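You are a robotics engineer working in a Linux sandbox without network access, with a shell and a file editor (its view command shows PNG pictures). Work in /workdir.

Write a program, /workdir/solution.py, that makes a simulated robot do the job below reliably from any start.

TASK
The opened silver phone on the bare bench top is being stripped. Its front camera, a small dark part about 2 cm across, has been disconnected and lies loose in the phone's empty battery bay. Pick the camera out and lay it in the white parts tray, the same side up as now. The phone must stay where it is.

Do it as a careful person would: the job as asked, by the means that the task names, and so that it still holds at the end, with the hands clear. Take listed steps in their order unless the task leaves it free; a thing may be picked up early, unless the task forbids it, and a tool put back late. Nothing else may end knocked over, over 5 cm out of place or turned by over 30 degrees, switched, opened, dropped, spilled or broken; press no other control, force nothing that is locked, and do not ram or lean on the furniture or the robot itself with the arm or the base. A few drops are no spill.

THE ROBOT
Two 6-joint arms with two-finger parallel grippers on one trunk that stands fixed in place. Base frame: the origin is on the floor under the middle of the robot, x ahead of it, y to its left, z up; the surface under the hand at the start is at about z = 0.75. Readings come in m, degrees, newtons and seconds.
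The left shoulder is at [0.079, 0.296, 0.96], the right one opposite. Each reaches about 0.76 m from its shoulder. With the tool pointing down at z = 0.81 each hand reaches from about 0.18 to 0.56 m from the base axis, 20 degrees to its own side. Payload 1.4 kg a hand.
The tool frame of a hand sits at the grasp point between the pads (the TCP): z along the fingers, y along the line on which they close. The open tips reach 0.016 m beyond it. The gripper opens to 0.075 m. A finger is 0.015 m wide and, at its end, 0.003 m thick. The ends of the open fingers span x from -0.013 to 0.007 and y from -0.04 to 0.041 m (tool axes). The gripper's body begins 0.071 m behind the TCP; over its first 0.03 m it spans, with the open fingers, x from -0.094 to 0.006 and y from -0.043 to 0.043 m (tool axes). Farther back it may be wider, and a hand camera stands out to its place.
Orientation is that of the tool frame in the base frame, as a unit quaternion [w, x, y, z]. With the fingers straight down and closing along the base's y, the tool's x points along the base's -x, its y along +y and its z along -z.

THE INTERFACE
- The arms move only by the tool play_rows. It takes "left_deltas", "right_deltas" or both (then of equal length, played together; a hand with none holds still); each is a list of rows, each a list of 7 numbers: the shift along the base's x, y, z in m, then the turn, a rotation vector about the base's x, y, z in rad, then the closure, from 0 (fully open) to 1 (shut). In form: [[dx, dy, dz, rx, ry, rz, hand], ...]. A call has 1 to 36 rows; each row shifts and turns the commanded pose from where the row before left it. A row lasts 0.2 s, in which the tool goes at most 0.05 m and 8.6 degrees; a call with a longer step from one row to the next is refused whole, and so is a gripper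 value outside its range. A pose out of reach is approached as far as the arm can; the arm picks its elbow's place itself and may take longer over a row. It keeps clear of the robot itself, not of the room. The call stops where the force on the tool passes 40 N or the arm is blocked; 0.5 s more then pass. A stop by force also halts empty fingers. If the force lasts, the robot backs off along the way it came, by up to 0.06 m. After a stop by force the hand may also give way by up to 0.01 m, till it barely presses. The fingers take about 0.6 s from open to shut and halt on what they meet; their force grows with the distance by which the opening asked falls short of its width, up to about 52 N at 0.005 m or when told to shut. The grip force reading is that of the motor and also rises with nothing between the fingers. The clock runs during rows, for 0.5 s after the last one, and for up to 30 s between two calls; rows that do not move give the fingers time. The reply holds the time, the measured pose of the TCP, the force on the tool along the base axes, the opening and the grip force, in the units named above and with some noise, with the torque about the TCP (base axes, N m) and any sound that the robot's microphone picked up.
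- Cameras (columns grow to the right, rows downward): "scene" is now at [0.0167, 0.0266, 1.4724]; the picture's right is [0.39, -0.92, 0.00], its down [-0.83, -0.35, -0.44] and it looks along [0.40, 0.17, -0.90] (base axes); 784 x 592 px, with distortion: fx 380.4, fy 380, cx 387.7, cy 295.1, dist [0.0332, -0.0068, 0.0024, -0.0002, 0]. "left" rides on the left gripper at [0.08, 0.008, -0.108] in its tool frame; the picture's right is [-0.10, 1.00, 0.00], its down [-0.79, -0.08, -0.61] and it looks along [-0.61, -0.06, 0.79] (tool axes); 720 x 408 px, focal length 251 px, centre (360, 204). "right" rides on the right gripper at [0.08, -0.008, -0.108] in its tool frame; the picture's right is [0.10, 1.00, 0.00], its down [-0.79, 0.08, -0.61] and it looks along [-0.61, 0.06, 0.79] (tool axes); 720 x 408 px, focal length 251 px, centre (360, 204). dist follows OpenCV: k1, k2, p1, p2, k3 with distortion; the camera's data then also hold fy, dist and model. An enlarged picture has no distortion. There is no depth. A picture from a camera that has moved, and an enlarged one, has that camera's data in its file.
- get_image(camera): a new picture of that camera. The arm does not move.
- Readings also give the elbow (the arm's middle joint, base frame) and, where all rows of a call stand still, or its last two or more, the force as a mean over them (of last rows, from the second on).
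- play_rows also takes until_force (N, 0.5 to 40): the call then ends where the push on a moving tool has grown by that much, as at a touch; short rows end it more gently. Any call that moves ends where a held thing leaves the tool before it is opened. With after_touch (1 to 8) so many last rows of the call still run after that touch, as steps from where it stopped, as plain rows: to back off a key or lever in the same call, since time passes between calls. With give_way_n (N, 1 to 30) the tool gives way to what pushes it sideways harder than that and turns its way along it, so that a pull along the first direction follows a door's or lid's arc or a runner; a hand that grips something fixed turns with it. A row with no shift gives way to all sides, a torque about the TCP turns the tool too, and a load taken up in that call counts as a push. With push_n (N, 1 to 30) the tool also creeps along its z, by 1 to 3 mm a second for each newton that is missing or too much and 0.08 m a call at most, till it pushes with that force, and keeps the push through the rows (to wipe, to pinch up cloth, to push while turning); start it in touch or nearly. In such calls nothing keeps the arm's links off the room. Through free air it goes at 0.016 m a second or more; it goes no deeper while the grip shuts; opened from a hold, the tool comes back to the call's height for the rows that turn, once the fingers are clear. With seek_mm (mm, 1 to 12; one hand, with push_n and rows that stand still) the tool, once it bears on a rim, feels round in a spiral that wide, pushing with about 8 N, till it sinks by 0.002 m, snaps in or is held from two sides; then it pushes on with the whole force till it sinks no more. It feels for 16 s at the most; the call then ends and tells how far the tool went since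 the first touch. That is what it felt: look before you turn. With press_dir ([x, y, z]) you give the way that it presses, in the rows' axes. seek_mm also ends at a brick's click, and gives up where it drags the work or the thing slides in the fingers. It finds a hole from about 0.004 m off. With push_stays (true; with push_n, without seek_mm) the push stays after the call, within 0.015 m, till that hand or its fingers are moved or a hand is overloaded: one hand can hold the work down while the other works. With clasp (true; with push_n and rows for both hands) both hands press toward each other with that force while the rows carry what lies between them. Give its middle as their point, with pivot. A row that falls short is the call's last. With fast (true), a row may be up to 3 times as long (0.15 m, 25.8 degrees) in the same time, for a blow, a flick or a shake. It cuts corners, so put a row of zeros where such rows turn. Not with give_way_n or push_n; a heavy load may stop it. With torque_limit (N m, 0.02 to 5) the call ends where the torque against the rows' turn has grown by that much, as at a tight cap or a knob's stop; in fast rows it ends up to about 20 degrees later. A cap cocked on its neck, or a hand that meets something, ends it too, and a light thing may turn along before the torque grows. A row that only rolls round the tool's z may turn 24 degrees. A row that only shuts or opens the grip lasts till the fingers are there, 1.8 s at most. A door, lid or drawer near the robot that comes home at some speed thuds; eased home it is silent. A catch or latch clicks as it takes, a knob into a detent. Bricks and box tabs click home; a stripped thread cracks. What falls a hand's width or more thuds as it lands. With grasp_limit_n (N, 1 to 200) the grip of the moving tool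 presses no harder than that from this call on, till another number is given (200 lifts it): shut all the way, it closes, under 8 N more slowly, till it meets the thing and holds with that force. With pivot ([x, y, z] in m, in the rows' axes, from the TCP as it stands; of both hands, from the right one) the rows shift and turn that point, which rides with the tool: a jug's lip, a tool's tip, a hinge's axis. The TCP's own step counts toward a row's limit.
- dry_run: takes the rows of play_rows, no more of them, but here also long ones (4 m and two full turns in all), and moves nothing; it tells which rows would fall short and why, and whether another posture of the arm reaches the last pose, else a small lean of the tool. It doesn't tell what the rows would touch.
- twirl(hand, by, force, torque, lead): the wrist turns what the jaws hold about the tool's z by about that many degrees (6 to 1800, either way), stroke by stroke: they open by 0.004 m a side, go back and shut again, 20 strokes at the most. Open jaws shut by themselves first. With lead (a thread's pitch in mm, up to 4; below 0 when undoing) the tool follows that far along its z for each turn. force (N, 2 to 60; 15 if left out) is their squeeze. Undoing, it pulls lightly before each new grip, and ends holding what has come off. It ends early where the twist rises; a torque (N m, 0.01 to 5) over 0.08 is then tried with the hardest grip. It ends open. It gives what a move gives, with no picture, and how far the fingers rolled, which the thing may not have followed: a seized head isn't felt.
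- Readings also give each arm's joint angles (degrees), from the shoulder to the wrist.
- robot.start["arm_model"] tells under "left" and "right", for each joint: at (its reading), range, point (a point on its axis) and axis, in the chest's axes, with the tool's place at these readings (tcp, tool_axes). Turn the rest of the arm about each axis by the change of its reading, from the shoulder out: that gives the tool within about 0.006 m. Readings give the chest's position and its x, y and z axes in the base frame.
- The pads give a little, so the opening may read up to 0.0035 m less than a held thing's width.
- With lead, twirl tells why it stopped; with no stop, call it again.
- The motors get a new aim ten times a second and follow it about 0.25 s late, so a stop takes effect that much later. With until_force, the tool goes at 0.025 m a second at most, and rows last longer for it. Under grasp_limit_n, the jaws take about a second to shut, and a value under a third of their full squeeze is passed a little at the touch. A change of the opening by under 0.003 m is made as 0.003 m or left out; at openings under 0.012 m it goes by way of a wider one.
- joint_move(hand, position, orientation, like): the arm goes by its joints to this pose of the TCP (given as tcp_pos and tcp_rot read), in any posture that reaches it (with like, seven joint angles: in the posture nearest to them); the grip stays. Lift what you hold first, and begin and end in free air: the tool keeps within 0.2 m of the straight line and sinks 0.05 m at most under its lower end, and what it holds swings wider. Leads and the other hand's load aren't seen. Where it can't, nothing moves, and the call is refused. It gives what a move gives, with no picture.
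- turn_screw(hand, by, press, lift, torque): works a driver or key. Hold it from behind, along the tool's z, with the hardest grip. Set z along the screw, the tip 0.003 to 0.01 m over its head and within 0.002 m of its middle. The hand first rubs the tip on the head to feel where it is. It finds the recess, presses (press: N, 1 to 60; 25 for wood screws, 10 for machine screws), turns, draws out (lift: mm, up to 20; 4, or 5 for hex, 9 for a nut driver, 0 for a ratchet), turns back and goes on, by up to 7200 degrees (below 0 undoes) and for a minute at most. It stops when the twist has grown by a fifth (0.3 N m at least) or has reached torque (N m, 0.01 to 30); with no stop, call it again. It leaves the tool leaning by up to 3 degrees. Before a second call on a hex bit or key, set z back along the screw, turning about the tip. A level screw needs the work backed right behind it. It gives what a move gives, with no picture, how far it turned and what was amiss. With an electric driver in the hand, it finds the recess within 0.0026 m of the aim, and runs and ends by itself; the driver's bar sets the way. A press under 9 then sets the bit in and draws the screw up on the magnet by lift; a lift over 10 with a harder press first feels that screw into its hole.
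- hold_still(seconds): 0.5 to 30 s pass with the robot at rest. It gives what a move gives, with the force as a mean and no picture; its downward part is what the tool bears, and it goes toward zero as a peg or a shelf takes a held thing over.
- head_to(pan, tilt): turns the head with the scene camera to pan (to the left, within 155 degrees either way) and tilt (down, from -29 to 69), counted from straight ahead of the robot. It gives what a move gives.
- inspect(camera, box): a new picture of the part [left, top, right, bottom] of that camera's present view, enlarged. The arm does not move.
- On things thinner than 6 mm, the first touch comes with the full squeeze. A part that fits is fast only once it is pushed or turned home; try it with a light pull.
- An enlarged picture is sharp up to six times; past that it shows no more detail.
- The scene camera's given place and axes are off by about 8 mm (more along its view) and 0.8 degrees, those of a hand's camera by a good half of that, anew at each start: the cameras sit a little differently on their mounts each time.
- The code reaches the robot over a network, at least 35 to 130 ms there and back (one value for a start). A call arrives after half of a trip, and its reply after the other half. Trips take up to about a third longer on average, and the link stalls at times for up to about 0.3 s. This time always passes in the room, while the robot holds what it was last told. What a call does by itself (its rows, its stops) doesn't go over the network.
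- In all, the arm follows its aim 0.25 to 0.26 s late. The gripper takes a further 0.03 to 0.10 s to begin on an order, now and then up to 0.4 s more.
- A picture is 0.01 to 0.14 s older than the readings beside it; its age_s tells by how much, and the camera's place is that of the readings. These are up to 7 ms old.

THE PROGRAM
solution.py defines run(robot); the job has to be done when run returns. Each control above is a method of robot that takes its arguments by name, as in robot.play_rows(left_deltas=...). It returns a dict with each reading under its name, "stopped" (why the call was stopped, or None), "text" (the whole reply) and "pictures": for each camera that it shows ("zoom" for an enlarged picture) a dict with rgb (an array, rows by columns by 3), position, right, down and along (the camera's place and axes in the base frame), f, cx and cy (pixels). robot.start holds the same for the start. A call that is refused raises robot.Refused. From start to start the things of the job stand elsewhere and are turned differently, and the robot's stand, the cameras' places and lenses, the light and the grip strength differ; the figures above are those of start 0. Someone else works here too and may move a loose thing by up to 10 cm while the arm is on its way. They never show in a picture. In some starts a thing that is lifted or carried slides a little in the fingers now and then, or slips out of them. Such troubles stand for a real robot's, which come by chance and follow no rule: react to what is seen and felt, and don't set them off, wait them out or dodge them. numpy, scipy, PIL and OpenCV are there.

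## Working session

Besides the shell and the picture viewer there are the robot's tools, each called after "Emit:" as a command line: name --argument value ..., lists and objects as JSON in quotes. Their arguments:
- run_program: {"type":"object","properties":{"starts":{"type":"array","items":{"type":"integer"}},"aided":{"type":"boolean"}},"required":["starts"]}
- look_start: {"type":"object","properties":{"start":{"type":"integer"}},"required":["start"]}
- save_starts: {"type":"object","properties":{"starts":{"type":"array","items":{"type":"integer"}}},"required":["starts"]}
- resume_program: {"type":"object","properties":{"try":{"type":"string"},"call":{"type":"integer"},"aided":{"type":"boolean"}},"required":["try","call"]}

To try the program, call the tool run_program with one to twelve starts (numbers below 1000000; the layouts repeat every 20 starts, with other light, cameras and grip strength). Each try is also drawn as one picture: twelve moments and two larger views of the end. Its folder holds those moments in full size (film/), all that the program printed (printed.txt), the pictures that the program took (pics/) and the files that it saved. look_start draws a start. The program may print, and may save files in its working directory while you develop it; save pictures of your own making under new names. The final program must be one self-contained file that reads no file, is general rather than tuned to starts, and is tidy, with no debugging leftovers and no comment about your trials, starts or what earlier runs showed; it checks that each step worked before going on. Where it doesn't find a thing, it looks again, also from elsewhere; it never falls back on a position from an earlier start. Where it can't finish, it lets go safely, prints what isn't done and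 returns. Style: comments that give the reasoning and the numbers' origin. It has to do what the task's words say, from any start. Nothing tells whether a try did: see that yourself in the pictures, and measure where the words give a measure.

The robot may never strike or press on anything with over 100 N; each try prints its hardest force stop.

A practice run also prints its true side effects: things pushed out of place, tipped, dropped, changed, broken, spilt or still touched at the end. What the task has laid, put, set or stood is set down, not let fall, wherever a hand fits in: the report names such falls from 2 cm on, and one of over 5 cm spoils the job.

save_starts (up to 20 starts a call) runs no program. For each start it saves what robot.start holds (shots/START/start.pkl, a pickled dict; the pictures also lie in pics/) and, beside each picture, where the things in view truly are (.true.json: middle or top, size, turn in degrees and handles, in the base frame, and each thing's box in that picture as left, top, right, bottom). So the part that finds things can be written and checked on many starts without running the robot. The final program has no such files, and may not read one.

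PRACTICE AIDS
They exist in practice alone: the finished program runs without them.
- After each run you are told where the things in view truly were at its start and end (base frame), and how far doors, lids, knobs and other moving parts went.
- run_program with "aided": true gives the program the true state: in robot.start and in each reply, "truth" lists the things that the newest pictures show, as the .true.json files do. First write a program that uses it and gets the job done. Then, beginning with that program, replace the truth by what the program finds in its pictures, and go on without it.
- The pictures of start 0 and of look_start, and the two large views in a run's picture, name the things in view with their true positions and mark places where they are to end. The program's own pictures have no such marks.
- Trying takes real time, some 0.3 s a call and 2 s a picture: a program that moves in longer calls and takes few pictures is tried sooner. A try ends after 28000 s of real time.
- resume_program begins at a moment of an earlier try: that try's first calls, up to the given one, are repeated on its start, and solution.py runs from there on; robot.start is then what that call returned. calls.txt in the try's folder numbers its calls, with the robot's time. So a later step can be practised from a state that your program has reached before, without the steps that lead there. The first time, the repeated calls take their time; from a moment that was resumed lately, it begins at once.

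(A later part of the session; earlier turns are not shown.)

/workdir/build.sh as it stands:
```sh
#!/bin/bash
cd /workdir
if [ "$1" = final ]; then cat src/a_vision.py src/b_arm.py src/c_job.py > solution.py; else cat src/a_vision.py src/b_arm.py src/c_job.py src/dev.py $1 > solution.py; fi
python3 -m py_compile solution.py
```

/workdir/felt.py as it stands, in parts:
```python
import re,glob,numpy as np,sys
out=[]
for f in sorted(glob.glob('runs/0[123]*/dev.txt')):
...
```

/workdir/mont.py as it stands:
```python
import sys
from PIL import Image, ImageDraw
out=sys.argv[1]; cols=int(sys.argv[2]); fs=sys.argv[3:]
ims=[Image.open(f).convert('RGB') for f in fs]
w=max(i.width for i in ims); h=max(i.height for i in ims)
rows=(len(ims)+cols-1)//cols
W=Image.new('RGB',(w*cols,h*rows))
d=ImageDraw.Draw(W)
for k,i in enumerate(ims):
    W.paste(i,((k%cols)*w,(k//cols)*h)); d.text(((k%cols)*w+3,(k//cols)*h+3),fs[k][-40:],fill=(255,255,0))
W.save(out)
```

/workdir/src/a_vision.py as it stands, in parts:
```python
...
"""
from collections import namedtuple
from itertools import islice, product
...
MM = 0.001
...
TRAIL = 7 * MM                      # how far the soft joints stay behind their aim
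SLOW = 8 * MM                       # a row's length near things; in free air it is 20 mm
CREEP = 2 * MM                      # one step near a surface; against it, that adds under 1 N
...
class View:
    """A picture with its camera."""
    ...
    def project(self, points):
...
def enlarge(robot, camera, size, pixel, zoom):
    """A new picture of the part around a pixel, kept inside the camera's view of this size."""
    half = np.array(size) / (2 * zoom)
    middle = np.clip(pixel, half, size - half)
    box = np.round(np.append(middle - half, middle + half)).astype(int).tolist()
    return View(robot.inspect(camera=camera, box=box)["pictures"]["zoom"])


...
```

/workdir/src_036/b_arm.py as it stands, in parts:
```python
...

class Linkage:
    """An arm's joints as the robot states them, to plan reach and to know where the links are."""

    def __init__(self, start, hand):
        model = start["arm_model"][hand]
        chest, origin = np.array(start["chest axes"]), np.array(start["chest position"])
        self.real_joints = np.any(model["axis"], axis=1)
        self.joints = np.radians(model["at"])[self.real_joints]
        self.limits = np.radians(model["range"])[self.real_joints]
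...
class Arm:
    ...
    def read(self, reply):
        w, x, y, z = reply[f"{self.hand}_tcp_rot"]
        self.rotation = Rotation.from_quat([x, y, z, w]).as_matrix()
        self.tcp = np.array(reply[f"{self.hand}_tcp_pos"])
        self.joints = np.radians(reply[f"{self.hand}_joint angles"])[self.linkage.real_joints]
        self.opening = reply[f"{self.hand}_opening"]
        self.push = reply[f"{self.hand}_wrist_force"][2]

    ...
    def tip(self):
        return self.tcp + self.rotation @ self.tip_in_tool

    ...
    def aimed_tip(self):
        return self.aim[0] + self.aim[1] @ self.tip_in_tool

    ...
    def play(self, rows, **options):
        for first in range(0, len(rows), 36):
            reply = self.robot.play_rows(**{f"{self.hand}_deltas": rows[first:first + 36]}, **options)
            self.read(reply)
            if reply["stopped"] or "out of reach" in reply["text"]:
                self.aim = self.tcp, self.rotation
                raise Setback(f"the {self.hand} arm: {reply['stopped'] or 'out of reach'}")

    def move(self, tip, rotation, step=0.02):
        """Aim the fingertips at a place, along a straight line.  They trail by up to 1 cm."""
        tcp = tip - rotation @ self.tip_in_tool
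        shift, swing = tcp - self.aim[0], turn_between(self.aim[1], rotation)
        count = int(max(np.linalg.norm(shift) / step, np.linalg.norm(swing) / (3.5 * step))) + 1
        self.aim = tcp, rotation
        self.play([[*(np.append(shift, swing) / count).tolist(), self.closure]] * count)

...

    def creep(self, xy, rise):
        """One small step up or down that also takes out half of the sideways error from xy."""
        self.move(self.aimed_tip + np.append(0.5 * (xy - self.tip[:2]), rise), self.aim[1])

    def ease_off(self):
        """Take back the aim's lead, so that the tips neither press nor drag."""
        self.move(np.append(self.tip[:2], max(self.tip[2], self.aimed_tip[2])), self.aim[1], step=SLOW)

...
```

```bash
cd /workdir; awk '/== carry/,/== set_down/' runs/037_start103/dev.txt | cut -c1-100; awk '/== set_down/,/cpu/' runs/037_start103/dev.txt | cut -c1-100 | head -24
```

```text
== carry Release([466.5, -90.5, 745.2] -45 24)
   move l tip [468.3, -89.2, 785.2] lead [1.9, 1.4, 5.0] open 9.5 Fz 1.1 t 68.8
   move l tip [469.6, -91.0, 777.0] lead [3.1, -0.5, 9.8] open 9.5 Fz 2.0 t 69.8
   move l tip [467.6, -89.9, 772.7] lead [2.7, 0.4, 7.5] open 9.5 Fz 2.0 t 70.5
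   move l tip [467.7, -89.8, 772.2] lead [3.4, 0.8, 9.0] open 9.5 Fz 1.6 t 71.3
   move l tip [467.3, -91.1, 769.9] lead [3.6, -0.1, 8.7] open 9.5 Fz 1.7 t 72.0
   move l tip [465.9, -89.9, 766.6] lead [2.6, 0.8, 7.3] open 9.5 Fz 1.4 t 72.8
   move l tip [465.9, -89.9, 764.0] lead [2.3, 1.1, 6.8] open 9.5 Fz 1.9 t 73.5
   move l tip [465.1, -90.0, 762.1] lead [1.2, 1.3, 6.9] open 9.5 Fz 1.3 t 74.3
   move l tip [465.5, -89.8, 759.9] lead [1.0, 1.8, 6.6] open 9.5 Fz 2.2 t 75.0
   move l tip [464.9, -89.4, 755.8] lead [-0.1, 2.5, 4.5] open 9.5 Fz 0.9 t 75.8
   move l tip [464.9, -89.6, 753.1] lead [-0.9, 2.9, 3.8] open 9.5 Fz 1.2 t 76.5
   move l tip [466.0, -90.8, 750.8] lead [-0.6, 2.1, 3.5] open 9.5 Fz 0.7 t 77.2
   move l tip [466.2, -91.0, 749.6] lead [-0.7, 1.8, 4.3] open 9.5 Fz 0.7 t 78.0
   move l tip [467.8, -91.9, 749.5] lead [0.8, 0.6, 6.3] open 9.5 Fz 1.4 t 78.7
   move l tip [469.4, -93.4, 749.8] lead [3.0, -1.6, 8.6] open 9.5 Fz 2.5 t 79.5
   move l tip [469.4, -92.9, 746.6] lead [4.5, -2.5, 7.4] open 9.5 Fz 2.3 t 80.2
   move l tip [469.4, -93.2, 745.6] lead [6.0, -4.0, 8.4] open 9.5 Fz 1.7 t 81.0
   move l tip [469.4, -93.1, 745.2] lead [7.4, -5.2, 10.0] open 9.5 Fz 2.7 t 81.7
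   move l tip [469.4, -93.0, 745.0] lead [8.9, -6.5, 11.7] open 9.5 Fz 2.6 t 82.5
   move l tip [469.2, -93.1, 744.7] lead [10.2, -7.8, 13.5] open 9.5 Fz 1.9 t 83.2
   move l tip [469.4, -93.0, 744.6] lead [11.8, -8.9, 15.4] open 9.5 Fz 2.9 t 84.0
   move l tip [469.5, -92.9, 744.5] lead [13.3, -10.1, 17.3] open 9.5 Fz 2.6 t 84.7
   move l tip [469.4, -93.0, 744.3] lead [14.7, -11.4, 19.0] open 9.5 Fz 2.5 t 85.5
   move l tip [469.1, -93.4, 744.2] lead [15.9, -13.1, 21.0] open 9.5 Fz 3.6 t 86.2
   move l tip [469.4, -93.1, 743.8] lead [17.5, -14.2, 22.6] open 9.5 Fz 4.3 t 87.0
   move l tip [469.4, -92.9, 743.1] lead [19.0, -15.3, 23.9] open 9.5 Fz 4.2 t 87.7
   move l tip [469.0, -93.4, 743.7] lead [20.0, -17.0, 26.4] open 9.5 Fz 3.9 t 88.5
   move l tip [469.0, -93.1, 743.1] lead [21.3, -18.2, 27.9] open 9.5 Fz 5.8 t 89.2
   move l tip [469.9, -92.5, 743.1] lead [23.4, -18.9, 29.9] open 9.5 Fz 5.4 t 89.9
   move l tip [469.1, -93.1, 743.0] lead [22.6, -19.4, 27.8] open 9.5 Fz 5.3 t 90.7
touch_down tip [469.1, -93.1, 743.0] open 9.5 grip 10.1
open_to tip [468.8, -94.5, 743.0] open 17.6 grip 0.0
== leave_part None
== set_down None
== set_down None
== advance None
   move l tip [468.9, -94.4, 746.3] lead [0.1, 0.1, 3.3] open 17.6 Fz 0.4 t 93.6
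   move l tip [469.8, -95.6, 748.3] lead [1.1, -1.0, 3.4] open 17.6 Fz 0.3 t 94.3
   move l tip [469.5, -95.2, 748.5] lead [1.3, -1.1, 1.6] open 17.6 Fz 0.8 t 95.1
   move l tip [469.5, -95.1, 748.6] lead [1.7, -1.4, -0.4] open 17.6 Fz -0.2 t 95.8
   move l tip [469.0, -94.6, 748.4] lead [1.5, -1.2, -2.6] open 17.6 Fz -0.5 t 96.6
   move l tip [467.7, -93.8, 748.1] lead [0.4, -0.5, -4.9] open 17.6 Fz -0.3 t 97.3
   move l tip [466.5, -92.0, 748.0] lead [-1.4, 1.7, -7.0] open 17.6 Fz -2.2 t 98.1
   move l tip [467.3, -92.7, 750.4] lead [-1.8, 2.3, -6.6] open 17.6 Fz -1.4 t 98.8
   move l tip [468.2, -93.8, 753.8] lead [-1.6, 2.1, -5.2] open 17.6 Fz -0.7 t 99.6
   move l tip [466.8, -92.1, 770.1] lead [-3.1, 3.8, -13.1] open 17.6 Fz -3.0 t 100.9
rise tip [466.8, -92.1, 770.1] open 17.6 grip 0.0
   move l tip [262.1, 308.0, 928.7] lead [2.1, -2.0, -1.3] open 17.6 Fz -1.2 t 106.3
== clear_hands None
  #117 get_image scene 
   find_phone Box([526.0, 84.0] -3)
   find_tray Box([456.0, -90.0] -54)
  #118 inspect scene 
   find_phone Box([526.0, 88.0] 0)
  #119 inspect scene 
   fit_part 0 Found([458.2, -98.5] -42 0.85)
   fit_part 1 Found([458.2, -98.5] -42 0.81)
   fit_part 2 Found([447.7, -99.3] -124 0.62)
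```

```bash
cd /workdir; python3 - <<'E'
p='src/b_arm.py'; s=open(p).read()
s=s.replace('''            if reply["stopped"] or "out of reach" in reply["text"]:
''','''            if reply["stopped"] or fell_short(reply["text"]):
''')
s=s.replace('''class Linkage:''','''def fell_short(text):
    """Whether a reply tells of a pose out of reach, unless it was missed by only a few degrees."""
    short = re.search(r"short by (\\S+) m and (\\S+) degrees", text)
    return "out of reach" in text and not (short and float(short[1]) < 1 * MM and float(short[2]) < 5)


class Linkage:''')
old=s[s.index("    def creep"):s.index("    def ease_off")]
new='''    def creep(self, xy, rise):
        """One small step up or down that also takes out half of the sideways error from xy."""
        lead = (self.aimed_tip - self.tip)[:2] + 0.5 * (xy - self.tip[:2])
        lead /= max(np.linalg.norm(lead) / MOST_LEAD, 1)
        self.move(np.append(self.tip[:2] + lead, self.aimed_tip[2] + rise), self.aim[1])

'''
s=s.replace(old,new)
open(p,'w').write(s)
p='src/a_vision.py'; s=open(p).read()
s=s.replace("from collections import namedtuple","import re\nfrom collections import namedtuple")
s=s.replace("SLOW = 8 * MM ","MOST_LEAD = 10 * MM                 # sideways; tips that trail more are stuck, and would drag what holds them\nSLOW = 8 * MM ")
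open(p,'w').write(s)
E
./build.sh src/exp7.py
```

```text
(no output)
```

Emit:
run_program --starts '[30,33,23,25]' --aided true

```text
start 30: the program ran to its end; ended at 604 s after 365 calls; force stops 0; side effects: front camera tipped; picture: runs/041_start30/film.png
truly, at the start (base frame, m): front camera middle [0.426, 0.049, 0.753], turned -90.0 degrees; white parts tray top [0.356, -0.098, 0.753], turned -134.0 degrees; opened phone middle [0.43, 0.04, 0.753], turned -90.0 degrees; parts tray middle [0.356, -0.098, 0.757], turned -134.0 degrees; speaker module middle [0.38, 0.02, 0.753], turned -90.0 degrees; logic board middle [0.44, 0.032, 0.753], turned -90.0 degrees; rear camera middle [0.491, 0.02, 0.753], turned -90.0 degrees; tweezer arm middle [0.709, -0.186, 0.792], turned to 3.2 degrees (shut 0.0, open 3.0); speaker module middle [0.649, 0.206, 0.8], turned -85.0 degrees; speaker module middle [0.662, 0.201, 0.793], turned -82.0 degrees; opened phone middle [0.697, 0.23, 0.8], turned -85.0 degrees; repair mat middle [0.75, -0.05, 0.786], turned -88.0 degrees; logic board middle [0.707, 0.222, 0.799], turned -85.0 degrees; fan rotor middle [0.547, 0.409, 1.156], turned to -0.2 degrees (shut 0.0, open 360.0); opened phone middle [0.709, 0.227, 0.793], turned -82.0 degrees; mobile phone middle [0.71, 0.224, 0.786], turned -88.0 degrees
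truly, at the end (base frame, m): front camera middle [0.385, 0.033, 0.755], turned -123.0 degrees; white parts tray top [0.356, -0.098, 0.753], turned -134.0 degrees; opened phone middle [0.43, 0.04, 0.753], turned -90.0 degrees; parts tray middle [0.356, -0.098, 0.757], turned -134.0 degrees; table fan middle [0.551, 0.474, 0.935], turned -90.0 degrees; phone screw middle [0.367, 0.029, 0.753], turned -90.0 degrees; fan rotor middle [0.547, 0.409, 1.156], turned to -0.2 degrees (shut 0.0, open 360.0); phone screw middle [0.398, 0.027, 0.753], turned -90.0 degrees; speaker module middle [0.38, 0.02, 0.753], turned -90.0 degrees; tilting fan head middle [0.547, 0.439, 1.157], turned to -0.0 degrees (shut 0.0, open 30.0); phone screw middle [0.391, 0.012, 0.753], turned -90.0 degrees; logic board middle [0.439, 0.032, 0.753], turned -90.0 degrees; rear camera middle [0.491, 0.02, 0.753], turned -90.0 degrees; speaker module middle [0.649, 0.206, 0.8], turned -85.0 degrees
truly, parts that move: tweezer arm turns from 0 (shut) to 3 (open) degrees: 3.2 at the start, 3.2 to 3.2 on the way, 3.2 at the end; fan rotor turns from 0 (shut) to 360 (open) degrees: -0.2 at the start, -0.2 to -0.2 on the way, -0.2 at the end; tilting fan head turns from 0 (shut) to 30 (open) degrees: -0 at the start, -0 to -0 on the way, -0 at the end
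0 [-19, -5] z6 t16 y-20 -> [] OK t0 78 ph 0.0
(setup: the part is not where it was)
1 [-93, -106] z6 t0 y30 -> [] OK t0 5 ph 0.0
2 [-45, -7] z5 t176 y-33 -> ['phone, tray or part is', 'phone, tray or part is', 'phone, tray or part is', 'phone, tray or part is', 'phone, tray or part is', 'phone, tray or part is', 'phone, tray or part is', 'phone, tray or part is', 'phone, tray or part is', 'phone, tray or part is'] FAIL t176 151 ph 0.0

start 33: the program ran to its end; ended at 422 s after 385 calls; force stops 0; side effects: none; picture: runs/041_start33/film.png
truly, at the start (base frame, m): front camera middle [0.426, 0.099, 0.753], turned -90.0 degrees; white parts tray top [0.444, -0.036, 0.753], turned -110.0 degrees; opened phone middle [0.43, 0.09, 0.753], turned -90.0 degrees; parts tray middle [0.444, -0.036, 0.757], turned -110.0 degrees; speaker module middle [0.38, 0.07, 0.753], turned -90.0 degrees; logic board middle [0.439, 0.082, 0.753], turned -90.0 degrees; speaker module middle [0.649, 0.256, 0.8], turned -85.0 degrees; fan rotor middle [0.547, 0.46, 1.156], turned to -0.2 degrees (shut 0.0, open 360.0); opened phone middle [0.697, 0.28, 0.8], turned -85.0 degrees; logic board middle [0.707, 0.273, 0.799], turned -85.0 degrees; opened phone middle [0.709, 0.278, 0.793], turned -81.0 degrees; tilting fan head middle [0.547, 0.489, 1.157], turned to -0.0 degrees (shut 0.0, open 30.0); mobile phone middle [0.71, 0.274, 0.786], turned -88.0 degrees; table fan middle [0.551, 0.524, 0.935], turned -90.0 degrees
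truly, at the end (base frame, m): front camera middle [0.457, -0.036, 0.756], turned -22.0 degrees; white parts tray top [0.459, -0.037, 0.753], turned -110.0 degrees; opened phone middle [0.432, 0.086, 0.753], turned -90.0 degrees; phone screw middle [0.37, 0.076, 0.753], turned -90.0 degrees; speaker module middle [0.382, 0.067, 0.753], turned -90.0 degrees; phone screw middle [0.401, 0.073, 0.753], turned -90.0 degrees; phone screw middle [0.394, 0.058, 0.753], turned -90.0 degrees; logic board middle [0.442, 0.077, 0.753], turned -90.0 degrees; phone screw middle [0.463, 0.058, 0.753], turned -90.0 degrees; phone screw middle [0.483, 0.074, 0.753], turned -90.0 degrees; rear camera middle [0.493, 0.065, 0.753], turned -90.0 degrees; table fan middle [0.551, 0.524, 0.935], turned -90.0 degrees; parts tray middle [0.459, -0.037, 0.757], turned -110.0 degrees; fan rotor middle [0.547, 0.46, 1.156], turned to -0.2 degrees (shut 0.0, open 360.0); tilting fan head middle [0.547, 0.489, 1.157], turned to -0.0 degrees (shut 0.0, open 30.0); speaker module middle [0.649, 0.256, 0.8], turned -85.0 degrees
truly, parts that move: fan rotor turns from 0 (shut) to 360 (open) degrees: -0.2 at the start, -0.2 to -0.2 on the way, -0.2 at the end; tilting fan head turns from 0 (shut) to 30 (open) degrees: -0 at the start, -0 to -0 on the way, -0 at the end; tweezer arm turns from 0 (shut) to 3 (open) degrees: 3.2 at the start, 3.2 to 3.2 on the way, 3.2 at the end; fan dial turns from 0 (shut) to 120 (open) degrees: 0 at the start, 0 to 0 on the way, 0 at the end; brass-capped screwdriver swivel turns from 0 (shut) to 360 (open) degrees: -0.2 at the start, -0.2 to -0.2 on the way, -0.2 at the end
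0 [-4, 14] z3 t0 y261 -> [] OK t0 77 ph 1.0
1 [7, -3] z5 t13 y-33 -> [] OK t0 73 ph 4.0
(setup: the fingers did not close on the part)
2 [11, -130] z6 t0 y228 -> [] OK t0 5 ph 0.0
(setup: the fingers did not close on the part)
3 [30, -131] z6 t0 y107 -> [] OK t0 5 ph 0.0
(setup: the fingers did not close on the part)
4 [25, -122] z6 t0 y68 -> [] OK t0 5 ph 0.0

start 23: the program ran to its end; ended at 461 s after 470 calls; force stops 0; side effects: none; picture: runs/041_start23/film.png
truly, at the start (base frame, m): front camera middle [0.526, 0.099, 0.753], turned -90.0 degrees; white parts tray top [0.459, -0.085, 0.753], turned 34.0 degrees; opened phone middle [0.53, 0.09, 0.753], turned -90.0 degrees; parts tray middle [0.459, -0.085, 0.757], turned 34.0 degrees; speaker module middle [0.48, 0.07, 0.753], turned -90.0 degrees; logic board middle [0.54, 0.082, 0.753], turned -90.0 degrees
truly, at the end (base frame, m): front camera middle [0.46, -0.039, 0.756], turned -114.0 degrees; white parts tray top [0.453, -0.096, 0.753], turned 38.0 degrees; opened phone middle [0.53, 0.09, 0.753], turned -90.0 degrees; parts tray middle [0.453, -0.096, 0.757], turned 38.0 degrees; phone screw middle [0.468, 0.079, 0.753], turned -90.0 degrees; speaker module middle [0.48, 0.07, 0.753], turned -90.0 degrees; phone screw middle [0.499, 0.077, 0.753], turned -90.0 degrees; phone screw middle [0.492, 0.062, 0.753], turned -90.0 degrees; fan dial middle [0.616, 0.531, 0.951], turned to 0.0 degrees (shut 0.0, open 120.0); logic board middle [0.54, 0.082, 0.753], turned -90.0 degrees; phone screw middle [0.561, 0.062, 0.753], turned -90.0 degrees; phone screw middle [0.581, 0.078, 0.753], turned -90.0 degrees; rear camera middle [0.591, 0.07, 0.753], turned -90.0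 degrees
truly, parts that move: fan dial turns from 0 (shut) to 120 (open) degrees: 0 at the start, 0 to 0 on the way, 0 at the end; tweezer arm turns from 0 (shut) to 3 (open) degrees: 3.2 at the start, 3.2 to 3.2 on the way, 3.2 at the end; right folding leg turns from 0 (shut) to 102 (open) degrees: 0.1 at the start, 0.1 to 0.1 on the way, 0.1 at the end
0 [-56, -107] z16 t0 y-41 -> ['part is not where it w', 'right arm: out of reac', 'right arm: out of reac', 'right arm: out of reac'] OK t0 104 ph 0.0
(setup: the fingers did not close on the part)
1 [-62, -118] z6 t0 y-32 -> [] OK t0 5 ph 0.0
(setup: the fingers did not close on the part)
2 [-61, -118] z6 t0 y-27 -> [] OK t0 5 ph 0.0
(setup: the fingers did not come down beside the part)
3 [-73, -131] z6 t0 y-23 -> [] OK t0 5 ph 0.0
(setup: the fingers did not close on the part)
4 [-70, -129] z6 t0 y-24 -> [] OK t0 5 ph 0.0

start 25: the program ran to its end; ended at 1336 s after 1368 calls; force stops 4, the hardest at 40 N; side effects: parts tray was pushed out of place; picture: runs/041_start25/film.png
truly, at the start (base frame, m): front camera middle [0.476, 0.099, 0.753], turned -90.0 degrees; white parts tray top [0.394, -0.031, 0.753], turned 178.0 degrees; opened phone middle [0.48, 0.09, 0.753], turned -90.0 degrees; parts tray middle [0.394, -0.031, 0.757], turned 178.0 degrees; speaker module middle [0.43, 0.07, 0.753], turned -90.0 degrees; logic board middle [0.49, 0.082, 0.753], turned -90.0 degrees; rear camera middle [0.541, 0.07, 0.753], turned -90.0 degrees; speaker module middle [0.699, 0.256, 0.8], turned -85.0 degrees; fan dial middle [0.566, 0.531, 0.951], turned to 0.0 degrees (shut 0.0, open 120.0); tweezer arm middle [0.759, -0.136, 0.792], turned to 3.2 degrees (shut 0.0, open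 3.0); curved tweezers middle [0.769, -0.139, 0.787], turned -5.0 degrees; table fan middle [0.601, 0.524, 0.935], turned -90.0 degrees; fan rotor middle [0.597, 0.459, 1.156], turned to -0.2 degrees (shut 0.0, open 360.0); opened phone middle [0.747, 0.28, 0.8], turned -85.0 degrees; tilting fan head middle [0.597, 0.489, 1.157], turned to -0.0 degrees (shut 0.0, open 30.0); logic board middle [0.757, 0.272, 0.799], turned -85.0 degrees
truly, at the end (base frame, m): front camera middle [0.382, -0.027, 0.756], turned -135.0 degrees; white parts tray top [0.379, -0.03, 0.753], turned 101.0 degrees; opened phone middle [0.479, 0.09, 0.753], turned -90.0 degrees; phone screw middle [0.416, 0.079, 0.753], turned -90.0 degrees; speaker module middle [0.428, 0.07, 0.753], turned -90.0 degrees; phone screw middle [0.447, 0.077, 0.753], turned -90.0 degrees; phone screw middle [0.44, 0.061, 0.753], turned -90.0 degrees; parts tray middle [0.379, -0.03, 0.757], turned 101.0 degrees; fan dial middle [0.566, 0.531, 0.951], turned to 0.0 degrees (shut 0.0, open 120.0); logic board middle [0.488, 0.081, 0.753], turned -90.0 degrees; phone screw middle [0.509, 0.061, 0.753], turned -90.0 degrees; phone screw middle [0.529, 0.078, 0.753], turned -90.0 degrees; rear camera middle [0.539, 0.069, 0.753], turned -90.0 degrees; table fan middle [0.601, 0.524, 0.935], turned -90.0 degrees; fan rotor middle [0.597, 0.459, 1.156], turned to -0.2 degrees (shut 0.0, open 360.0); tilting fan head middle [0.597, 0.489, 1.157], turned to -0.0 degrees (shut 0.0, open 30.0)
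truly, parts that move: fan dial turns from 0 (shut) to 120 (open) degrees: 0 at the start, 0 to 0 on the way, 0 at the end; tweezer arm turns from 0 (shut) to 3 (open) degrees: 3.2 at the start, 3.2 to 3.2 on the way, 3.2 at the end; fan rotor turns from 0 (shut) to 360 (open) degrees: -0.2 at the start, -0.2 to -0.2 on the way, -0.2 at the end; tilting fan head turns from 0 (shut) to 30 (open) degrees: -0 at the start, -0 to -0 on the way, -0 at the end
0 [-13, 18] z3 t0 y-31 -> ['fingers did not close '] OK t0 122 ph 3.0
(setup: the part is not where it was)
1 [-112, -78] z6 t0 y50 -> [] OK t0 5 ph 0.0
(setup: the left arm: stopped in row 2 (left hand): the he)
2 [-124, -81] z6 t0 y29 -> [] OK t0 5 ph 0.0
3 [-64, -74] z6 t3 y-57 -> ['fingers did not come d'] OK t0 199 ph 0.0
4 [-27, 18] z3 t180 y242 -> ['left arm: stopped in r', 'left arm: stopped in r', 'left arm: stopped in r', 'left arm: stopped in r'] OK t0 854 ph 0.0
```

```bash
cd /workdir; awk '/DROP 4/,0' runs/041_start25/dev.txt > /tmp/d4.txt; grep -E "^(!!|STOPPED|== (approach|turn_over|set_down|carry|advance)|shut|   find_part|   choose_grasp|   turning_place|   bench_release|cpu)|get_image scene" /tmp/d4.txt | grep -v "^!! \(move\|rise\|advance\)" | sed -E 's/ phone \[[^]]*\] -?[0-9]+ t[0-9]+//; s/get_image scene//' | cut -c1-150 | head -60
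```

```text
  #516  camera [452.0, 108.0, 753.0] 152 t180  s tray [379.0, -30.0, 757.0] 101 t0
   find_part Part([472.3, 106.0] 64 2)
   turning_place Release([376.3, 197.9, 756.9] 35 6)
   turning_place None
   choose_grasp Grasp(left -71 6 g135)
   choose_grasp room 1.3 floor 1 edge
== approach (Grasp(left -71 6 g135), [450.5, 100.5, 751.9])
shut tip [451.4, 98.9, 753.1] open 23.0 grip 14.9
== set_down None
== advance None
  #592  camera [379.0, 210.0, 752.0] -86 t180  s tray [379.0, -30.0, 757.0] 101 t0
   find_part Part([388.9, 209.9] -176 2)
   turning_place Release([379.4, 197.5, 751.7] 34 6)
   turning_place None
   choose_grasp Grasp(left -86 6 g-90)
   choose_grasp room 78.3 floor 0 edge
== approach (Grasp(left -84 6 g-90), [377.8, 210.3, 751.7])
shut tip [380.6, 208.8, 752.2] open 16.1 grip 13.8
== set_down None
shut tip [380.3, 197.0, 760.0] open 16.6 grip 8.0
shut tip [340.2, 174.0, 792.3] open 16.6 grip 6.4
STOPPED stopped in row 1 (left hand): the force on the tool passed its limit at 40 N (the readings are from after the stop); the commanded pose is now
!! turn_over Setback('the left arm: stopped in row 1 (left hand): the force on the tool passed its limit at 40 N (the readings are from after the stop
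== set_down None
  #730  camera [377.0, 225.0, 752.0] -85 t180  s tray [379.0, -30.0, 757.0] 101 t0
   find_part Part([387.4, 225.2] -174 2)
   turning_place Release([379.4, 197.5, 752.3] 34 6)
   turning_place None
   choose_grasp Grasp(left -84 6 g-90)
   choose_grasp room 93.2 floor 0 edge
== approach (Grasp(left -84 6 g-90), [377.0, 227.0, 752.3])
shut tip [378.5, 225.8, 751.7] open 16.1 grip 14.3
== set_down None
shut tip [381.4, 197.0, 760.4] open 16.1 grip 15.3
shut tip [342.3, 167.6, 799.7] open 16.6 grip 6.0
STOPPED stopped in row 1 (left hand): the force on the tool passed its limit at 40 N (the readings are from after the stop); the commanded pose is now
!! turn_over Setback('the left arm: stopped in row 1 (left hand): the force on the tool passed its limit at 40 N (the readings are from after the stop
== set_down None
  #874  camera [376.0, 239.0, 752.0] -90 t180  s tray [379.0, -30.0, 757.0] 101 t0
   find_part Part([386.4, 240.0] -180 2)
   turning_place Release([379.4, 197.5, 751.6] 34 6)
   turning_place None
   choose_grasp Grasp(left -90 6 g-90)
   choose_grasp room 109.2 floor 0 edge
== approach (Grasp(left -88 6 g-90), [376.6, 241.7, 751.6])
shut tip [378.1, 239.3, 752.2] open 16.1 grip 15.2
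== set_down None
shut tip [382.0, 195.4, 760.1] open 16.6 grip 7.7
shut tip [342.5, 168.7, 798.8] open 16.6 grip 5.6
STOPPED stopped in row 1 (left hand): the force on the tool passed its limit at 40 N (the readings are from after the stop); the commanded pose is now
!! turn_over Setback('the left arm: stopped in row 1 (left hand): the force on the tool passed its limit at 40 N (the readings are from after the stop
== set_down None
  #1015  camera [374.0, 249.0, 752.0] -89 t180  s tray [379.0, -30.0, 757.0] 101 t0
   find_part Part([384.6, 249.3] -178 2)
   turning_place Release([379.4, 197.5, 751.9] 34 6)
   turning_place None
   choose_grasp Grasp(left -88 6 g-90)
   choose_grasp room 118.1 floor 0 edge
== approach (Grasp(left -88 6 g-90), [375.2, 251.8, 751.9])
shut tip [377.6, 250.6, 751.8] open 16.1 grip 15.6
```

```bash
cd /workdir; grep -n -m1 -B26 -A6 "^STOPPED" /tmp/d4.txt | cut -c1-130; echo ...; grep -n -B22 -A3 "== turn_over" /tmp/d4.txt | cut -c1-110;  grep -E "get_image scene" runs/041_start25/dev.txt | sed -E 's/ phone \[[^]]*\] -?[0-9]+ t[0-9]+//; s/get_image scene//' | cut -c1-120 | head -24
```

```text
211-   move l tip [367.1, 187.5, 773.2] lead [3.3, 1.8, -6.8] open 16.6 Fz 2.1 t 652.4
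212-   move l tip [369.4, 188.9, 771.5] lead [3.1, 1.5, -6.4] open 16.6 Fz 1.1 t 653.1
213-   move l tip [371.4, 190.3, 768.9] lead [2.6, 1.2, -7.0] open 16.6 Fz 2.4 t 653.9
214-   move l tip [373.9, 191.0, 767.4] lead [2.6, 0.2, -6.5] open 16.6 Fz 2.3 t 654.6
215-   move l tip [377.8, 193.1, 765.5] lead [4.1, 0.6, -6.5] open 16.6 Fz 1.0 t 655.4
216-   move l tip [378.8, 195.1, 763.6] lead [2.6, 0.9, -6.4] open 16.6 Fz 1.7 t 656.2
217-   move l tip [381.3, 197.6, 761.6] lead [2.6, 1.7, -6.3] open 16.6 Fz 2.3 t 656.9
218-   move l tip [383.5, 199.1, 760.1] lead [2.4, 1.5, -5.9] open 16.6 Fz 1.7 t 657.7
219-   move l tip [384.7, 199.3, 759.3] lead [1.1, -0.0, -4.7] open 16.6 Fz 3.4 t 658.5
220-   move l tip [385.1, 200.7, 759.2] lead [-0.9, -0.3, -2.8] open 16.6 Fz 3.0 t 659.2
221-   move l tip [385.9, 202.0, 758.9] lead [-2.7, -0.7, -1.1] open 16.6 Fz 3.0 t 660.0
222-   move l tip [386.3, 202.5, 758.8] lead [-4.8, -1.9, 0.9] open 16.6 Fz 3.6 t 660.7
223-   move l tip [387.9, 203.9, 758.8] lead [-5.6, -2.2, 2.9] open 16.6 Fz 3.3 t 661.5
224-   move l tip [390.4, 206.4, 758.4] lead [-5.6, -1.4, 4.5] open 16.6 Fz 3.7 t 662.2
225-   move l tip [391.3, 207.1, 758.3] lead [-7.2, -2.4, 6.3] open 16.6 Fz 4.9 t 663.0
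226-   move l tip [391.6, 207.5, 758.2] lead [-9.3, -3.7, 8.3] open 16.6 Fz 4.0 t 663.8
227-   move l tip [393.0, 209.1, 757.7] lead [-10.4, -3.8, 9.8] open 16.6 Fz 5.5 t 664.5
228-   move l tip [394.8, 211.5, 758.0] lead [-11.1, -3.1, 12.0] open 16.6 Fz 5.1 t 665.3
229-   move l tip [395.4, 211.9, 757.5] lead [-12.9, -4.4, 13.5] open 16.6 Fz 5.3 t 666.1
230-   move l tip [396.9, 213.1, 756.8] lead [-13.9, -4.9, 14.9] open 16.6 Fz 5.7 t 666.8
231-   move l tip [398.0, 213.7, 756.4] lead [-15.2, -6.0, 16.5] open 16.6 Fz 5.8 t 667.6
232-   move l tip [398.7, 214.5, 756.5] lead [-17.1, -6.9, 18.6] open 16.6 Fz 7.7 t 668.3
233-   move l tip [405.9, 219.3, 753.6] lead [-12.3, -3.8, 17.7] open 16.8 Fz 6.7 t 669.6
234-   move l tip [406.1, 219.6, 753.4] lead [-14.6, -5.2, 19.5] open 16.8 Fz 5.7 t 670.4
235-   move l tip [408.9, 221.0, 753.1] lead [-14.3, -5.5, 21.2] open 16.6 Fz 6.2 t 671.1
236-   move l tip [417.5, 223.6, 753.0] lead [-8.2, -4.6, 23.1] open 16.6 Fz 9.5 t 671.9
237:STOPPED stopped in row 1 (left hand): the force on the tool passed its limit at 40 N (the readings are from after the stop); t
238-!! move Setback('the left arm: stopped in row 1 (left hand): the force on the tool passed its limit at 40 N (the readings are 
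239-!! turn_over Setback('the left arm: stopped in row 1 (left hand): the force on the tool passed its limit at 40 N (the readings
240-!! advance Setback('the left arm: stopped in row 1 (left hand): the force on the tool passed its limit at 40 N (the readings a
241-   move l tip [421.4, 222.4, 755.2] lead [-0.1, 0.0, -0.1] open 16.6 Fz -0.2 t 673.6
242-   move l tip [420.8, 221.5, 755.8] lead [-0.8, -0.8, -3.5] open 16.6 Fz -1.1 t 674.4
243-   move l tip [420.3, 222.1, 756.0] lead [-1.7, -0.7, -7.3] open 16.6 Fz -0.6 t 675.1
...
950-   move l tip [390.3, 202.8, 765.6] lead [3.1, 1.8, 3.0] open 16.6 Fz 2.0 t 1216.0
951-   move l tip [393.0, 204.3, 763.3] lead [3.4, 1.6, 2.7] open 16.6 Fz 1.8 t 1216.8
952-   move l tip [395.3, 206.3, 762.0] lead [3.2, 1.9, 3.4] open 16.6 Fz 2.9 t 1217.5
953-   move l tip [398.3, 207.3, 760.7] lead [3.7, 1.2, 4.1] open 16.6 Fz 1.3 t 1218.3
954-   move l tip [400.6, 210.2, 758.8] lead [3.5, 2.4, 4.2] open 16.6 Fz 1.5 t 1219.1
955-   move l tip [401.0, 210.7, 758.3] lead [1.5, 1.2, 5.7] open 16.6 Fz 3.3 t 1219.8
956-   move l tip [401.5, 211.3, 758.1] lead [-0.5, 0.1, 7.5] open 16.6 Fz 2.6 t 1220.6
957-   move l tip [402.6, 212.4, 758.0] lead [-1.9, -0.5, 9.4] open 16.6 Fz 3.5 t 1221.3
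958-   move l tip [403.6, 213.8, 757.9] lead [-3.4, -0.7, 11.3] open 16.6 Fz 4.0 t 1222.1
959-   move l tip [404.8, 215.1, 757.9] lead [-4.6, -1.2, 13.3] open 16.6 Fz 4.6 t 1222.9
960-   move l tip [405.7, 216.1, 757.4] lead [-6.2, -1.9, 14.8] open 16.6 Fz 3.8 t 1223.6
961-   move l tip [406.6, 216.5, 757.6] lead [-7.8, -3.1, 17.0] open 16.6 Fz 4.3 t 1224.4
962-   move l tip [408.3, 218.1, 757.2] lead [-8.6, -3.2, 18.7] open 16.6 Fz 5.4 t 1225.1
963-   move l tip [409.6, 219.5, 757.1] lead [-9.7, -3.5, 20.5] open 16.6 Fz 4.6 t 1225.9
964-   move l tip [411.0, 220.7, 756.8] lead [-10.8, -4.1, 22.2] open 16.6 Fz 5.1 t 1226.7
965-   move l tip [412.0, 221.4, 756.7] lead [-12.2, -5.1, 24.1] open 16.6 Fz 5.4 t 1227.4
966-   move l tip [417.7, 224.3, 754.4] lead [-9.0, -3.9, 23.8] open 16.6 Fz 5.6 t 1228.7
967-   move l tip [424.8, 226.5, 753.5] lead [-4.4, -3.3, 24.9] open 16.6 Fz 6.7 t 1229.5
968-   move l tip [431.6, 227.8, 752.9] lead [-0.1, -3.8, 26.3] open 16.6 Fz 10.6 t 1230.2
969-   move l tip [432.5, 226.5, 755.5] lead [0.9, -1.3, 2.6] open 16.6 Fz -0.4 t 1231.6
970-open_to tip [432.0, 228.8, 755.2] open 24.4 grip 0.0
971-== leave_part None
972:== turn_over None
973-== advance None
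974-   move l tip [432.0, 229.3, 755.2] lead [0.0, 0.5, -0.0] open 24.4 Fz 2.8 t 1233.5
975-   move l tip [433.0, 229.6, 756.0] lead [1.0, 1.1, -3.2] open 24.6 Fz -2.4 t 1234.3
  #4  camera [476.0, 99.0, 753.0] -90 t0  s tray [394.0, -31.0, 757.0] 178 t0
  #48  camera [468.0, 110.0, 753.0] -121 t0  s tray [394.0, -31.0, 757.0] 178 t0
  #50  camera [468.0, 110.0, 753.0] -121 t0  s tray [394.0, -31.0, 757.0] 178 t0
  #95  camera [464.0, 108.0, 753.0] -71 t0  s tray [394.0, -31.0, 757.0] 178 t0
  #136  camera [405.0, -34.0, 791.0] -40 t10  s tray [394.0, -31.0, 757.0] 178 t0
  #167  camera [404.0, -34.0, 756.0] -40 t0  s tray [394.0, -31.0, 757.0] 178 t0
  #170  camera [404.0, -34.0, 756.0] -40 t0  s tray [394.0, -31.0, 757.0] 178 t0
  #172  camera [404.0, -34.0, 756.0] -40 t0  s tray [394.0, -31.0, 757.0] 178 t0
  #179  camera [367.0, 12.0, 756.0] -40 t0  s tray [394.0, -31.0, 757.0] 178 t0
  #181  camera [367.0, 12.0, 756.0] -40 t0  s tray [394.0, -31.0, 757.0] 178 t0
  #184  camera [367.0, 12.0, 756.0] -40 t0  s tray [394.0, -31.0, 757.0] 178 t0
  #186  camera [367.0, 12.0, 756.0] -40 t0  s tray [394.0, -31.0, 757.0] 178 t0
  #227  camera [355.0, 9.0, 756.0] -61 t0  s tray [393.0, -29.0, 757.0] 177 t0
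  #229  camera [355.0, 9.0, 756.0] -61 t0  s tray [393.0, -29.0, 757.0] 177 t0
  #232  camera [355.0, 9.0, 756.0] -61 t0  s tray [393.0, -29.0, 757.0] 177 t0
  #234  camera [355.0, 9.0, 756.0] -61 t0  s tray [393.0, -29.0, 757.0] 177 t0
  #277  camera [415.0, 16.0, 756.0] -147 t3  s tray [384.0, -33.0, 757.0] 100 t0
  #279  camera [415.0, 16.0, 756.0] -147 t3  s tray [384.0, -33.0, 757.0] 100 t0
  #399  camera [409.0, 22.0, 756.0] -164 t0  s tray [382.0, -26.0, 757.0] 101 t0
  #441  camera [380.0, -23.0, 790.0] -128 t3  s tray [380.0, -27.0, 757.0] 101 t0
  #473  camera [375.0, -25.0, 756.0] -129 t0  s tray [377.0, -29.0, 757.0] 101 t0
  #476  camera [375.0, -25.0, 756.0] -129 t0  s tray [377.0, -29.0, 757.0] 101 t0
  #478  camera [375.0, -25.0, 756.0] -129 t0  s tray [377.0, -29.0, 757.0] 101 t0
  #514  camera [452.0, 108.0, 753.0] 152 t180  s tray [379.0, -30.0, 757.0] 101 t0
```

```bash
cd /workdir; grep -n " 67[01]\.[0-9] s" runs/041_start25/calls.txt; awk '/#234 /,/#277 /' runs/041_start25/dev.txt | grep -vE "fit_part|find_(phone|tray|bay)" | sed -E 's/ phone \[[^]]*\] -?[0-9]+ t[0-9]+//' | cut -c1-130 | grep -vE "^   move" ; awk '/#234 /,/#277 /' runs/041_start25/dev.txt | grep -A16 "^shut" | cut -c1-110
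```

```text
682:682 670.4 s play_rows
683:683 671.1 s play_rows
684:684 671.9 s play_rows
  #234 get_image scene camera [355.0, 9.0, 756.0] -61 t0  s tray [393.0, -29.0, 757.0] 177 t0
  #235 inspect scene camera [355.0, 9.0, 756.0] -61 t0  s tray [393.0, -29.0, 757.0] 177 t0
  #236 inspect scene camera [355.0, 9.0, 756.0] -61 t0  s tray [393.0, -29.0, 757.0] 177 t0
   find_part Part([371.9, 8.1] 30 0)
   choose_grasp Grasp(left 30 6 g0)
   choose_grasp room 5.2 floor 3 cube
open_to tip [259.9, 309.9, 928.8] open 17.0 grip 0.0
  #239 inspect left camera [355.0, 9.0, 756.0] -61 t0  s tray [393.0, -29.0, 757.0] 177 t0
   locate_camera (R[5.3, 0.0, 2.2], [303.9, -39.3, 912.5])
sight_part tip-spot [4.1, -5.4, 42.7] yaw 30 offset [-21.1, -7.7, 5.6]
  #241 inspect left camera [355.0, 9.0, 756.0] -61 t0  s tray [393.0, -29.0, 757.0] 177 t0
   locate_camera None
sight_part tip-spot [0.1, 4.4, 12.8] yaw 30 offset [-21.1, -7.7, 5.6]
== approach (Grasp(left 30 6 g0), [349.9, -3.3, 758.6])
  #249 inspect left camera [355.0, 9.0, 756.0] -61 t0  s tray [393.0, -29.0, 757.0] 177 t0
   locate_camera None
sight_part tip-spot [2.6, -1.3, 9.2] yaw 30 offset [-21.1, -7.7, 5.6]
touch_down tip [349.1, -4.1, 760.5] open 17.0 grip 0.0
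  #261 inspect left camera [355.0, 9.0, 756.0] -61 t0  s tray [393.0, -30.0, 757.0] 178 t0
sight_part tip-spot [3.4, -0.6, 0.0] yaw 30 offset [-21.1, -7.7, 5.6]
== straddle 0.7605
shut tip [348.5, -4.1, 760.6] open 9.4 grip 16.3
rise tip [347.3, -2.7, 791.2] open 9.4 grip 16.1
== pick Grasp(left 30 6 g0)
== clear_hands None
  #277 get_image scene camera [415.0, 16.0, 756.0] -147 t3  s tray [384.0, -33.0, 757.0] 100 t0
shut tip [348.5, -4.1, 760.6] open 9.4 grip 16.3
   move l tip [349.4, -3.0, 760.8] lead [0.9, 1.1, 0.2] open 9.4 Fz 1.0 t 274.1
   move l tip [349.0, -2.9, 762.4] lead [0.9, 1.7, -2.2] open 9.4 Fz -1.0 t 274.9
   move l tip [348.0, -2.7, 762.7] lead [0.1, 2.6, -3.9] open 9.4 Fz -0.6 t 275.6
   move l tip [347.6, -2.9, 764.7] lead [-0.5, 3.0, -3.9] open 9.4 Fz -0.7 t 276.4
   move l tip [348.3, -3.1, 766.1] lead [-0.3, 3.4, -4.5] open 9.4 Fz -1.4 t 277.1
   move l tip [347.9, -3.0, 767.8] lead [-0.8, 4.1, -4.8] open 9.4 Fz -1.3 t 277.9
   move l tip [347.6, -4.1, 769.0] lead [-1.4, 3.5, -5.6] open 9.4 Fz -1.2 t 278.7
   move l tip [346.9, -3.4, 769.1] lead [-2.6, 4.2, -7.5] open 9.4 Fz -1.5 t 279.4
   move l tip [346.5, -2.7, 770.0] lead [-3.7, 5.2, -8.6] open 9.4 Fz -2.3 t 280.2
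   move l tip [347.7, -3.6, 772.4] lead [-3.6, 5.0, -8.2] open 9.4 Fz -1.6 t 280.9
   move l tip [347.3, -2.7, 791.2] lead [-4.0, 5.9, -12.6] open 9.4 Fz -2.2 t 282.1
rise tip [347.3, -2.7, 791.2] open 9.4 grip 16.1
== pick Grasp(left 30 6 g0)
   move l tip [414.4, 2.4, 793.3] lead [-0.8, 0.4, -1.2] open 9.4 Fz -0.4 t 286.7
   move l tip [260.2, 308.4, 924.7] lead [0.2, -1.6, -5.3] open 22.5 Fz -1.6 t 292.4
== clear_hands None
```

```bash
cd /workdir; sed -n 272,278p runs/041_start25/calls.txt; cat > src/exp8.py <<'E'

def _exp(robot):
    import builtins
    r=robot.get_image(camera="scene"); v=View(r["pictures"]["scene"])
    s=robot.start
    builtins.print(s["left_tcp_pos"], s["left_tcp_rot"], s["left_joint angles"], s["left_wrist_force"], s["left_moment"])
    builtins.print([(t["name"],t["centre"],t["yaw"],t.get("tilt")) for t in r["truth"] if t["name"] in ("front camera","parts tray")])
    enlarge(robot,"scene",v.size,v.project(np.array(s["left_tcp_pos"])),3)
    robot.get_image(camera="right"); robot.get_image(camera="left")
_run=_exp
E
./build.sh src/exp8.py
```

```text
272 280.9 s play_rows
273 282.1 s play_rows
274 286.7 s play_rows
275 288.0 s play_rows
276 292.4 s play_rows
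277 292.4 s get_image
278 293.5 s head_to
```

Emit:
resume_program --try "041_start25" --call 274 --aided true

```text
start 25: the program ran to its end; ended at 287 s after 4 calls; force stops 0; side effects: parts tray was pushed out of place; front camera is still touched; picture: runs/042_start25/film.png
truly, at the start (base frame, m): front camera middle [0.476, 0.099, 0.753], turned -90.0 degrees; white parts tray top [0.394, -0.031, 0.753], turned 178.0 degrees; opened phone middle [0.48, 0.09, 0.753], turned -90.0 degrees; parts tray middle [0.394, -0.031, 0.757], turned 178.0 degrees; speaker module middle [0.43, 0.07, 0.753], turned -90.0 degrees; logic board middle [0.49, 0.082, 0.753], turned -90.0 degrees; rear camera middle [0.541, 0.07, 0.753], turned -90.0 degrees; speaker module middle [0.699, 0.256, 0.8], turned -85.0 degrees; fan dial middle [0.566, 0.531, 0.951], turned to 0.0 degrees (shut 0.0, open 120.0); tweezer arm middle [0.759, -0.136, 0.792], turned to 3.2 degrees (shut 0.0, open 3.0); curved tweezers middle [0.769, -0.139, 0.787], turned -5.0 degrees; table fan middle [0.601, 0.524, 0.935], turned -90.0 degrees; fan rotor middle [0.597, 0.459, 1.156], turned to -0.2 degrees (shut 0.0, open 360.0); opened phone middle [0.747, 0.28, 0.8], turned -85.0 degrees; tilting fan head middle [0.597, 0.489, 1.157], turned to -0.0 degrees (shut 0.0, open 30.0); logic board middle [0.757, 0.272, 0.799], turned -85.0 degrees
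truly, at the end (base frame, m): front camera middle [0.413, 0.019, 0.787], turned -147.0 degrees; white parts tray top [0.382, -0.031, 0.784], turned 100.0 degrees; opened phone middle [0.479, 0.09, 0.753], turned -90.0 degrees; parts tray middle [0.381, -0.03, 0.788], turned 100.0 degrees; speaker module middle [0.428, 0.071, 0.753], turned -90.0 degrees; logic board middle [0.488, 0.082, 0.753], turned -90.0 degrees; rear camera middle [0.54, 0.07, 0.753], turned -90.0 degrees; speaker module middle [0.699, 0.256, 0.8], turned -85.0 degrees; curved tweezers middle [0.769, -0.139, 0.787], turned -5.0 degrees; tweezer arm middle [0.759, -0.136, 0.792], turned to 3.2 degrees (shut 0.0, open 3.0); speaker module middle [0.712, 0.251, 0.793], turned -82.0 degrees; repair mat middle [0.8, 0.0, 0.786], turned -88.0 degrees; lap desk middle [0.817, 0.028, 0.766], turned -90.0 degrees; right folding leg middle [0.818, -0.087, 0.76], turned to 0.1 degrees (shut 0.0, open 102.0); logic board middle [0.757, 0.272, 0.799], turned -85.0 degrees; opened phone middle [0.747, 0.28, 0.8], turned -85.0 degrees
truly, parts that move: fan dial turns from 0 (shut) to 120 (open) degrees: 0 at the start, 0 to 0 on the way, 0 at the end; tweezer arm turns from 0 (shut) to 3 (open) degrees: 3.2 at the start, 3.2 to 3.2 on the way, 3.2 at the end; fan rotor turns from 0 (shut) to 360 (open) degrees: -0.2 at the start, -0.2 to -0.2 on the way, -0.2 at the end; tilting fan head turns from 0 (shut) to 30 (open) degrees: -0 at the start, -0 to -0 on the way, -0 at the end; right folding leg turns from 0 (shut) to 102 (open) degrees: 0.1 at the start, 0.1 to 0.1 on the way, 0.1 at the end
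[0.418, 0.0002, 0.8107] [0.155, 0.411, 0.896, -0.069] [39.8, 42.5, 0.0, 85.3, 32.9, 87.2, -9.1] [-3.0, 2.2, 0.8] [0.05, -0.05, 0.06]
[('front camera', [0.413, 0.019, 0.787], -147.0, 14), ('parts tray', [0.381, -0.03, 0.788], 100.0, 11)]
```

Emit:
resume_program --try "041_start25" --call 684 --aided true

```text
start 25: the program ran to its end; ended at 672 s after 4 calls; force stops 0; side effects: front camera tipped; parts tray was pushed out of place; front camera is still touched; picture: runs/043_start25/film.png
truly, at the start (base frame, m): front camera middle [0.476, 0.099, 0.753], turned -90.0 degrees; white parts tray top [0.394, -0.031, 0.753], turned 178.0 degrees; opened phone middle [0.48, 0.09, 0.753], turned -90.0 degrees; parts tray middle [0.394, -0.031, 0.757], turned 178.0 degrees; speaker module middle [0.43, 0.07, 0.753], turned -90.0 degrees; logic board middle [0.49, 0.082, 0.753], turned -90.0 degrees; rear camera middle [0.541, 0.07, 0.753], turned -90.0 degrees; speaker module middle [0.699, 0.256, 0.8], turned -85.0 degrees; fan dial middle [0.566, 0.531, 0.951], turned to 0.0 degrees (shut 0.0, open 120.0); tweezer arm middle [0.759, -0.136, 0.792], turned to 3.2 degrees (shut 0.0, open 3.0); curved tweezers middle [0.769, -0.139, 0.787], turned -5.0 degrees; table fan middle [0.601, 0.524, 0.935], turned -90.0 degrees; fan rotor middle [0.597, 0.459, 1.156], turned to -0.2 degrees (shut 0.0, open 360.0); opened phone middle [0.747, 0.28, 0.8], turned -85.0 degrees; tilting fan head middle [0.597, 0.489, 1.157], turned to -0.0 degrees (shut 0.0, open 30.0); logic board middle [0.757, 0.272, 0.799], turned -85.0 degrees
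truly, at the end (base frame, m): front camera middle [0.421, 0.224, 0.759], turned -149.0 degrees; white parts tray top [0.379, -0.03, 0.753], turned 101.0 degrees; opened phone middle [0.479, 0.09, 0.753], turned -90.0 degrees; speaker module middle [0.428, 0.07, 0.753], turned -90.0 degrees; logic board middle [0.488, 0.081, 0.753], turned -90.0 degrees; rear camera middle [0.539, 0.069, 0.753], turned -90.0 degrees; parts tray middle [0.379, -0.03, 0.757], turned 101.0 degrees; speaker module middle [0.699, 0.256, 0.8], turned -85.0 degrees; speaker module middle [0.712, 0.251, 0.793], turned -82.0 degrees; opened phone middle [0.747, 0.28, 0.8], turned -85.0 degrees; opened phone middle [0.759, 0.277, 0.793], turned -82.0 degrees; logic board middle [0.757, 0.272, 0.799], turned -85.0 degrees; mobile phone middle [0.76, 0.274, 0.786], turned -88.0 degrees; table fan middle [0.601, 0.524, 0.935], turned -90.0 degrees; ribbed parts tray middle [0.776, 0.338, 0.752], turned -90.0 degrees; fan dial middle [0.566, 0.531, 0.951], turned to 0.0 degrees (shut 0.0, open 120.0)
truly, parts that move: fan dial turns from 0 (shut) to 120 (open) degrees: 0 at the start, 0 to 0 on the way, 0 at the end; tweezer arm turns from 0 (shut) to 3 (open) degrees: 3.2 at the start, 3.2 to 3.2 on the way, 3.2 at the end; fan rotor turns from 0 (shut) to 360 (open) degrees: -0.2 at the start, -0.2 to -0.2 on the way, -0.2 at the end; tilting fan head turns from 0 (shut) to 30 (open) degrees: -0 at the start, -0 to -0 on the way, -0 at the end; right folding leg turns from 0 (shut) to 102 (open) degrees: 0.1 at the start, 0.1 to 0.1 on the way, 0.1 at the end
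[0.4299, 0.2339, 0.7605] [-0.258, -0.273, 0.923, -0.087] [-0.5, 72.7, 0.0, 52.9, 81.3, 72.7, 28.3] [-16.7, -1.9, 10.3] [-0.07, -0.93, -0.14]
[('front camera', [0.421, 0.224, 0.759], -149.0, 69), ('parts tray', [0.379, -0.03, 0.757], 101.0, 0)]
```

```bash
cd /workdir; ls runs/042_start25/pics runs/043_start25/pics; python3 mont.py pics/m.png 2 $(ls runs/042_start25/pics/*zoom.png | tail -1) $(ls runs/042_start25/pics/*left.png | tail -1) $(ls runs/043_start25/pics/*zoom.png | tail -1) $(ls runs/043_start25/pics/*right.png | tail -1)
```

```text
runs/042_start25/pics:
312_scene.json
312_scene.png
313_zoom.json
313_zoom.png
314_right.json
314_right.png
315_left.json
315_left.png

runs/043_start25/pics:
739_scene.json
739_scene.png
740_zoom.json
740_zoom.png
741_right.json
741_right.png
742_left.json
742_left.png
```

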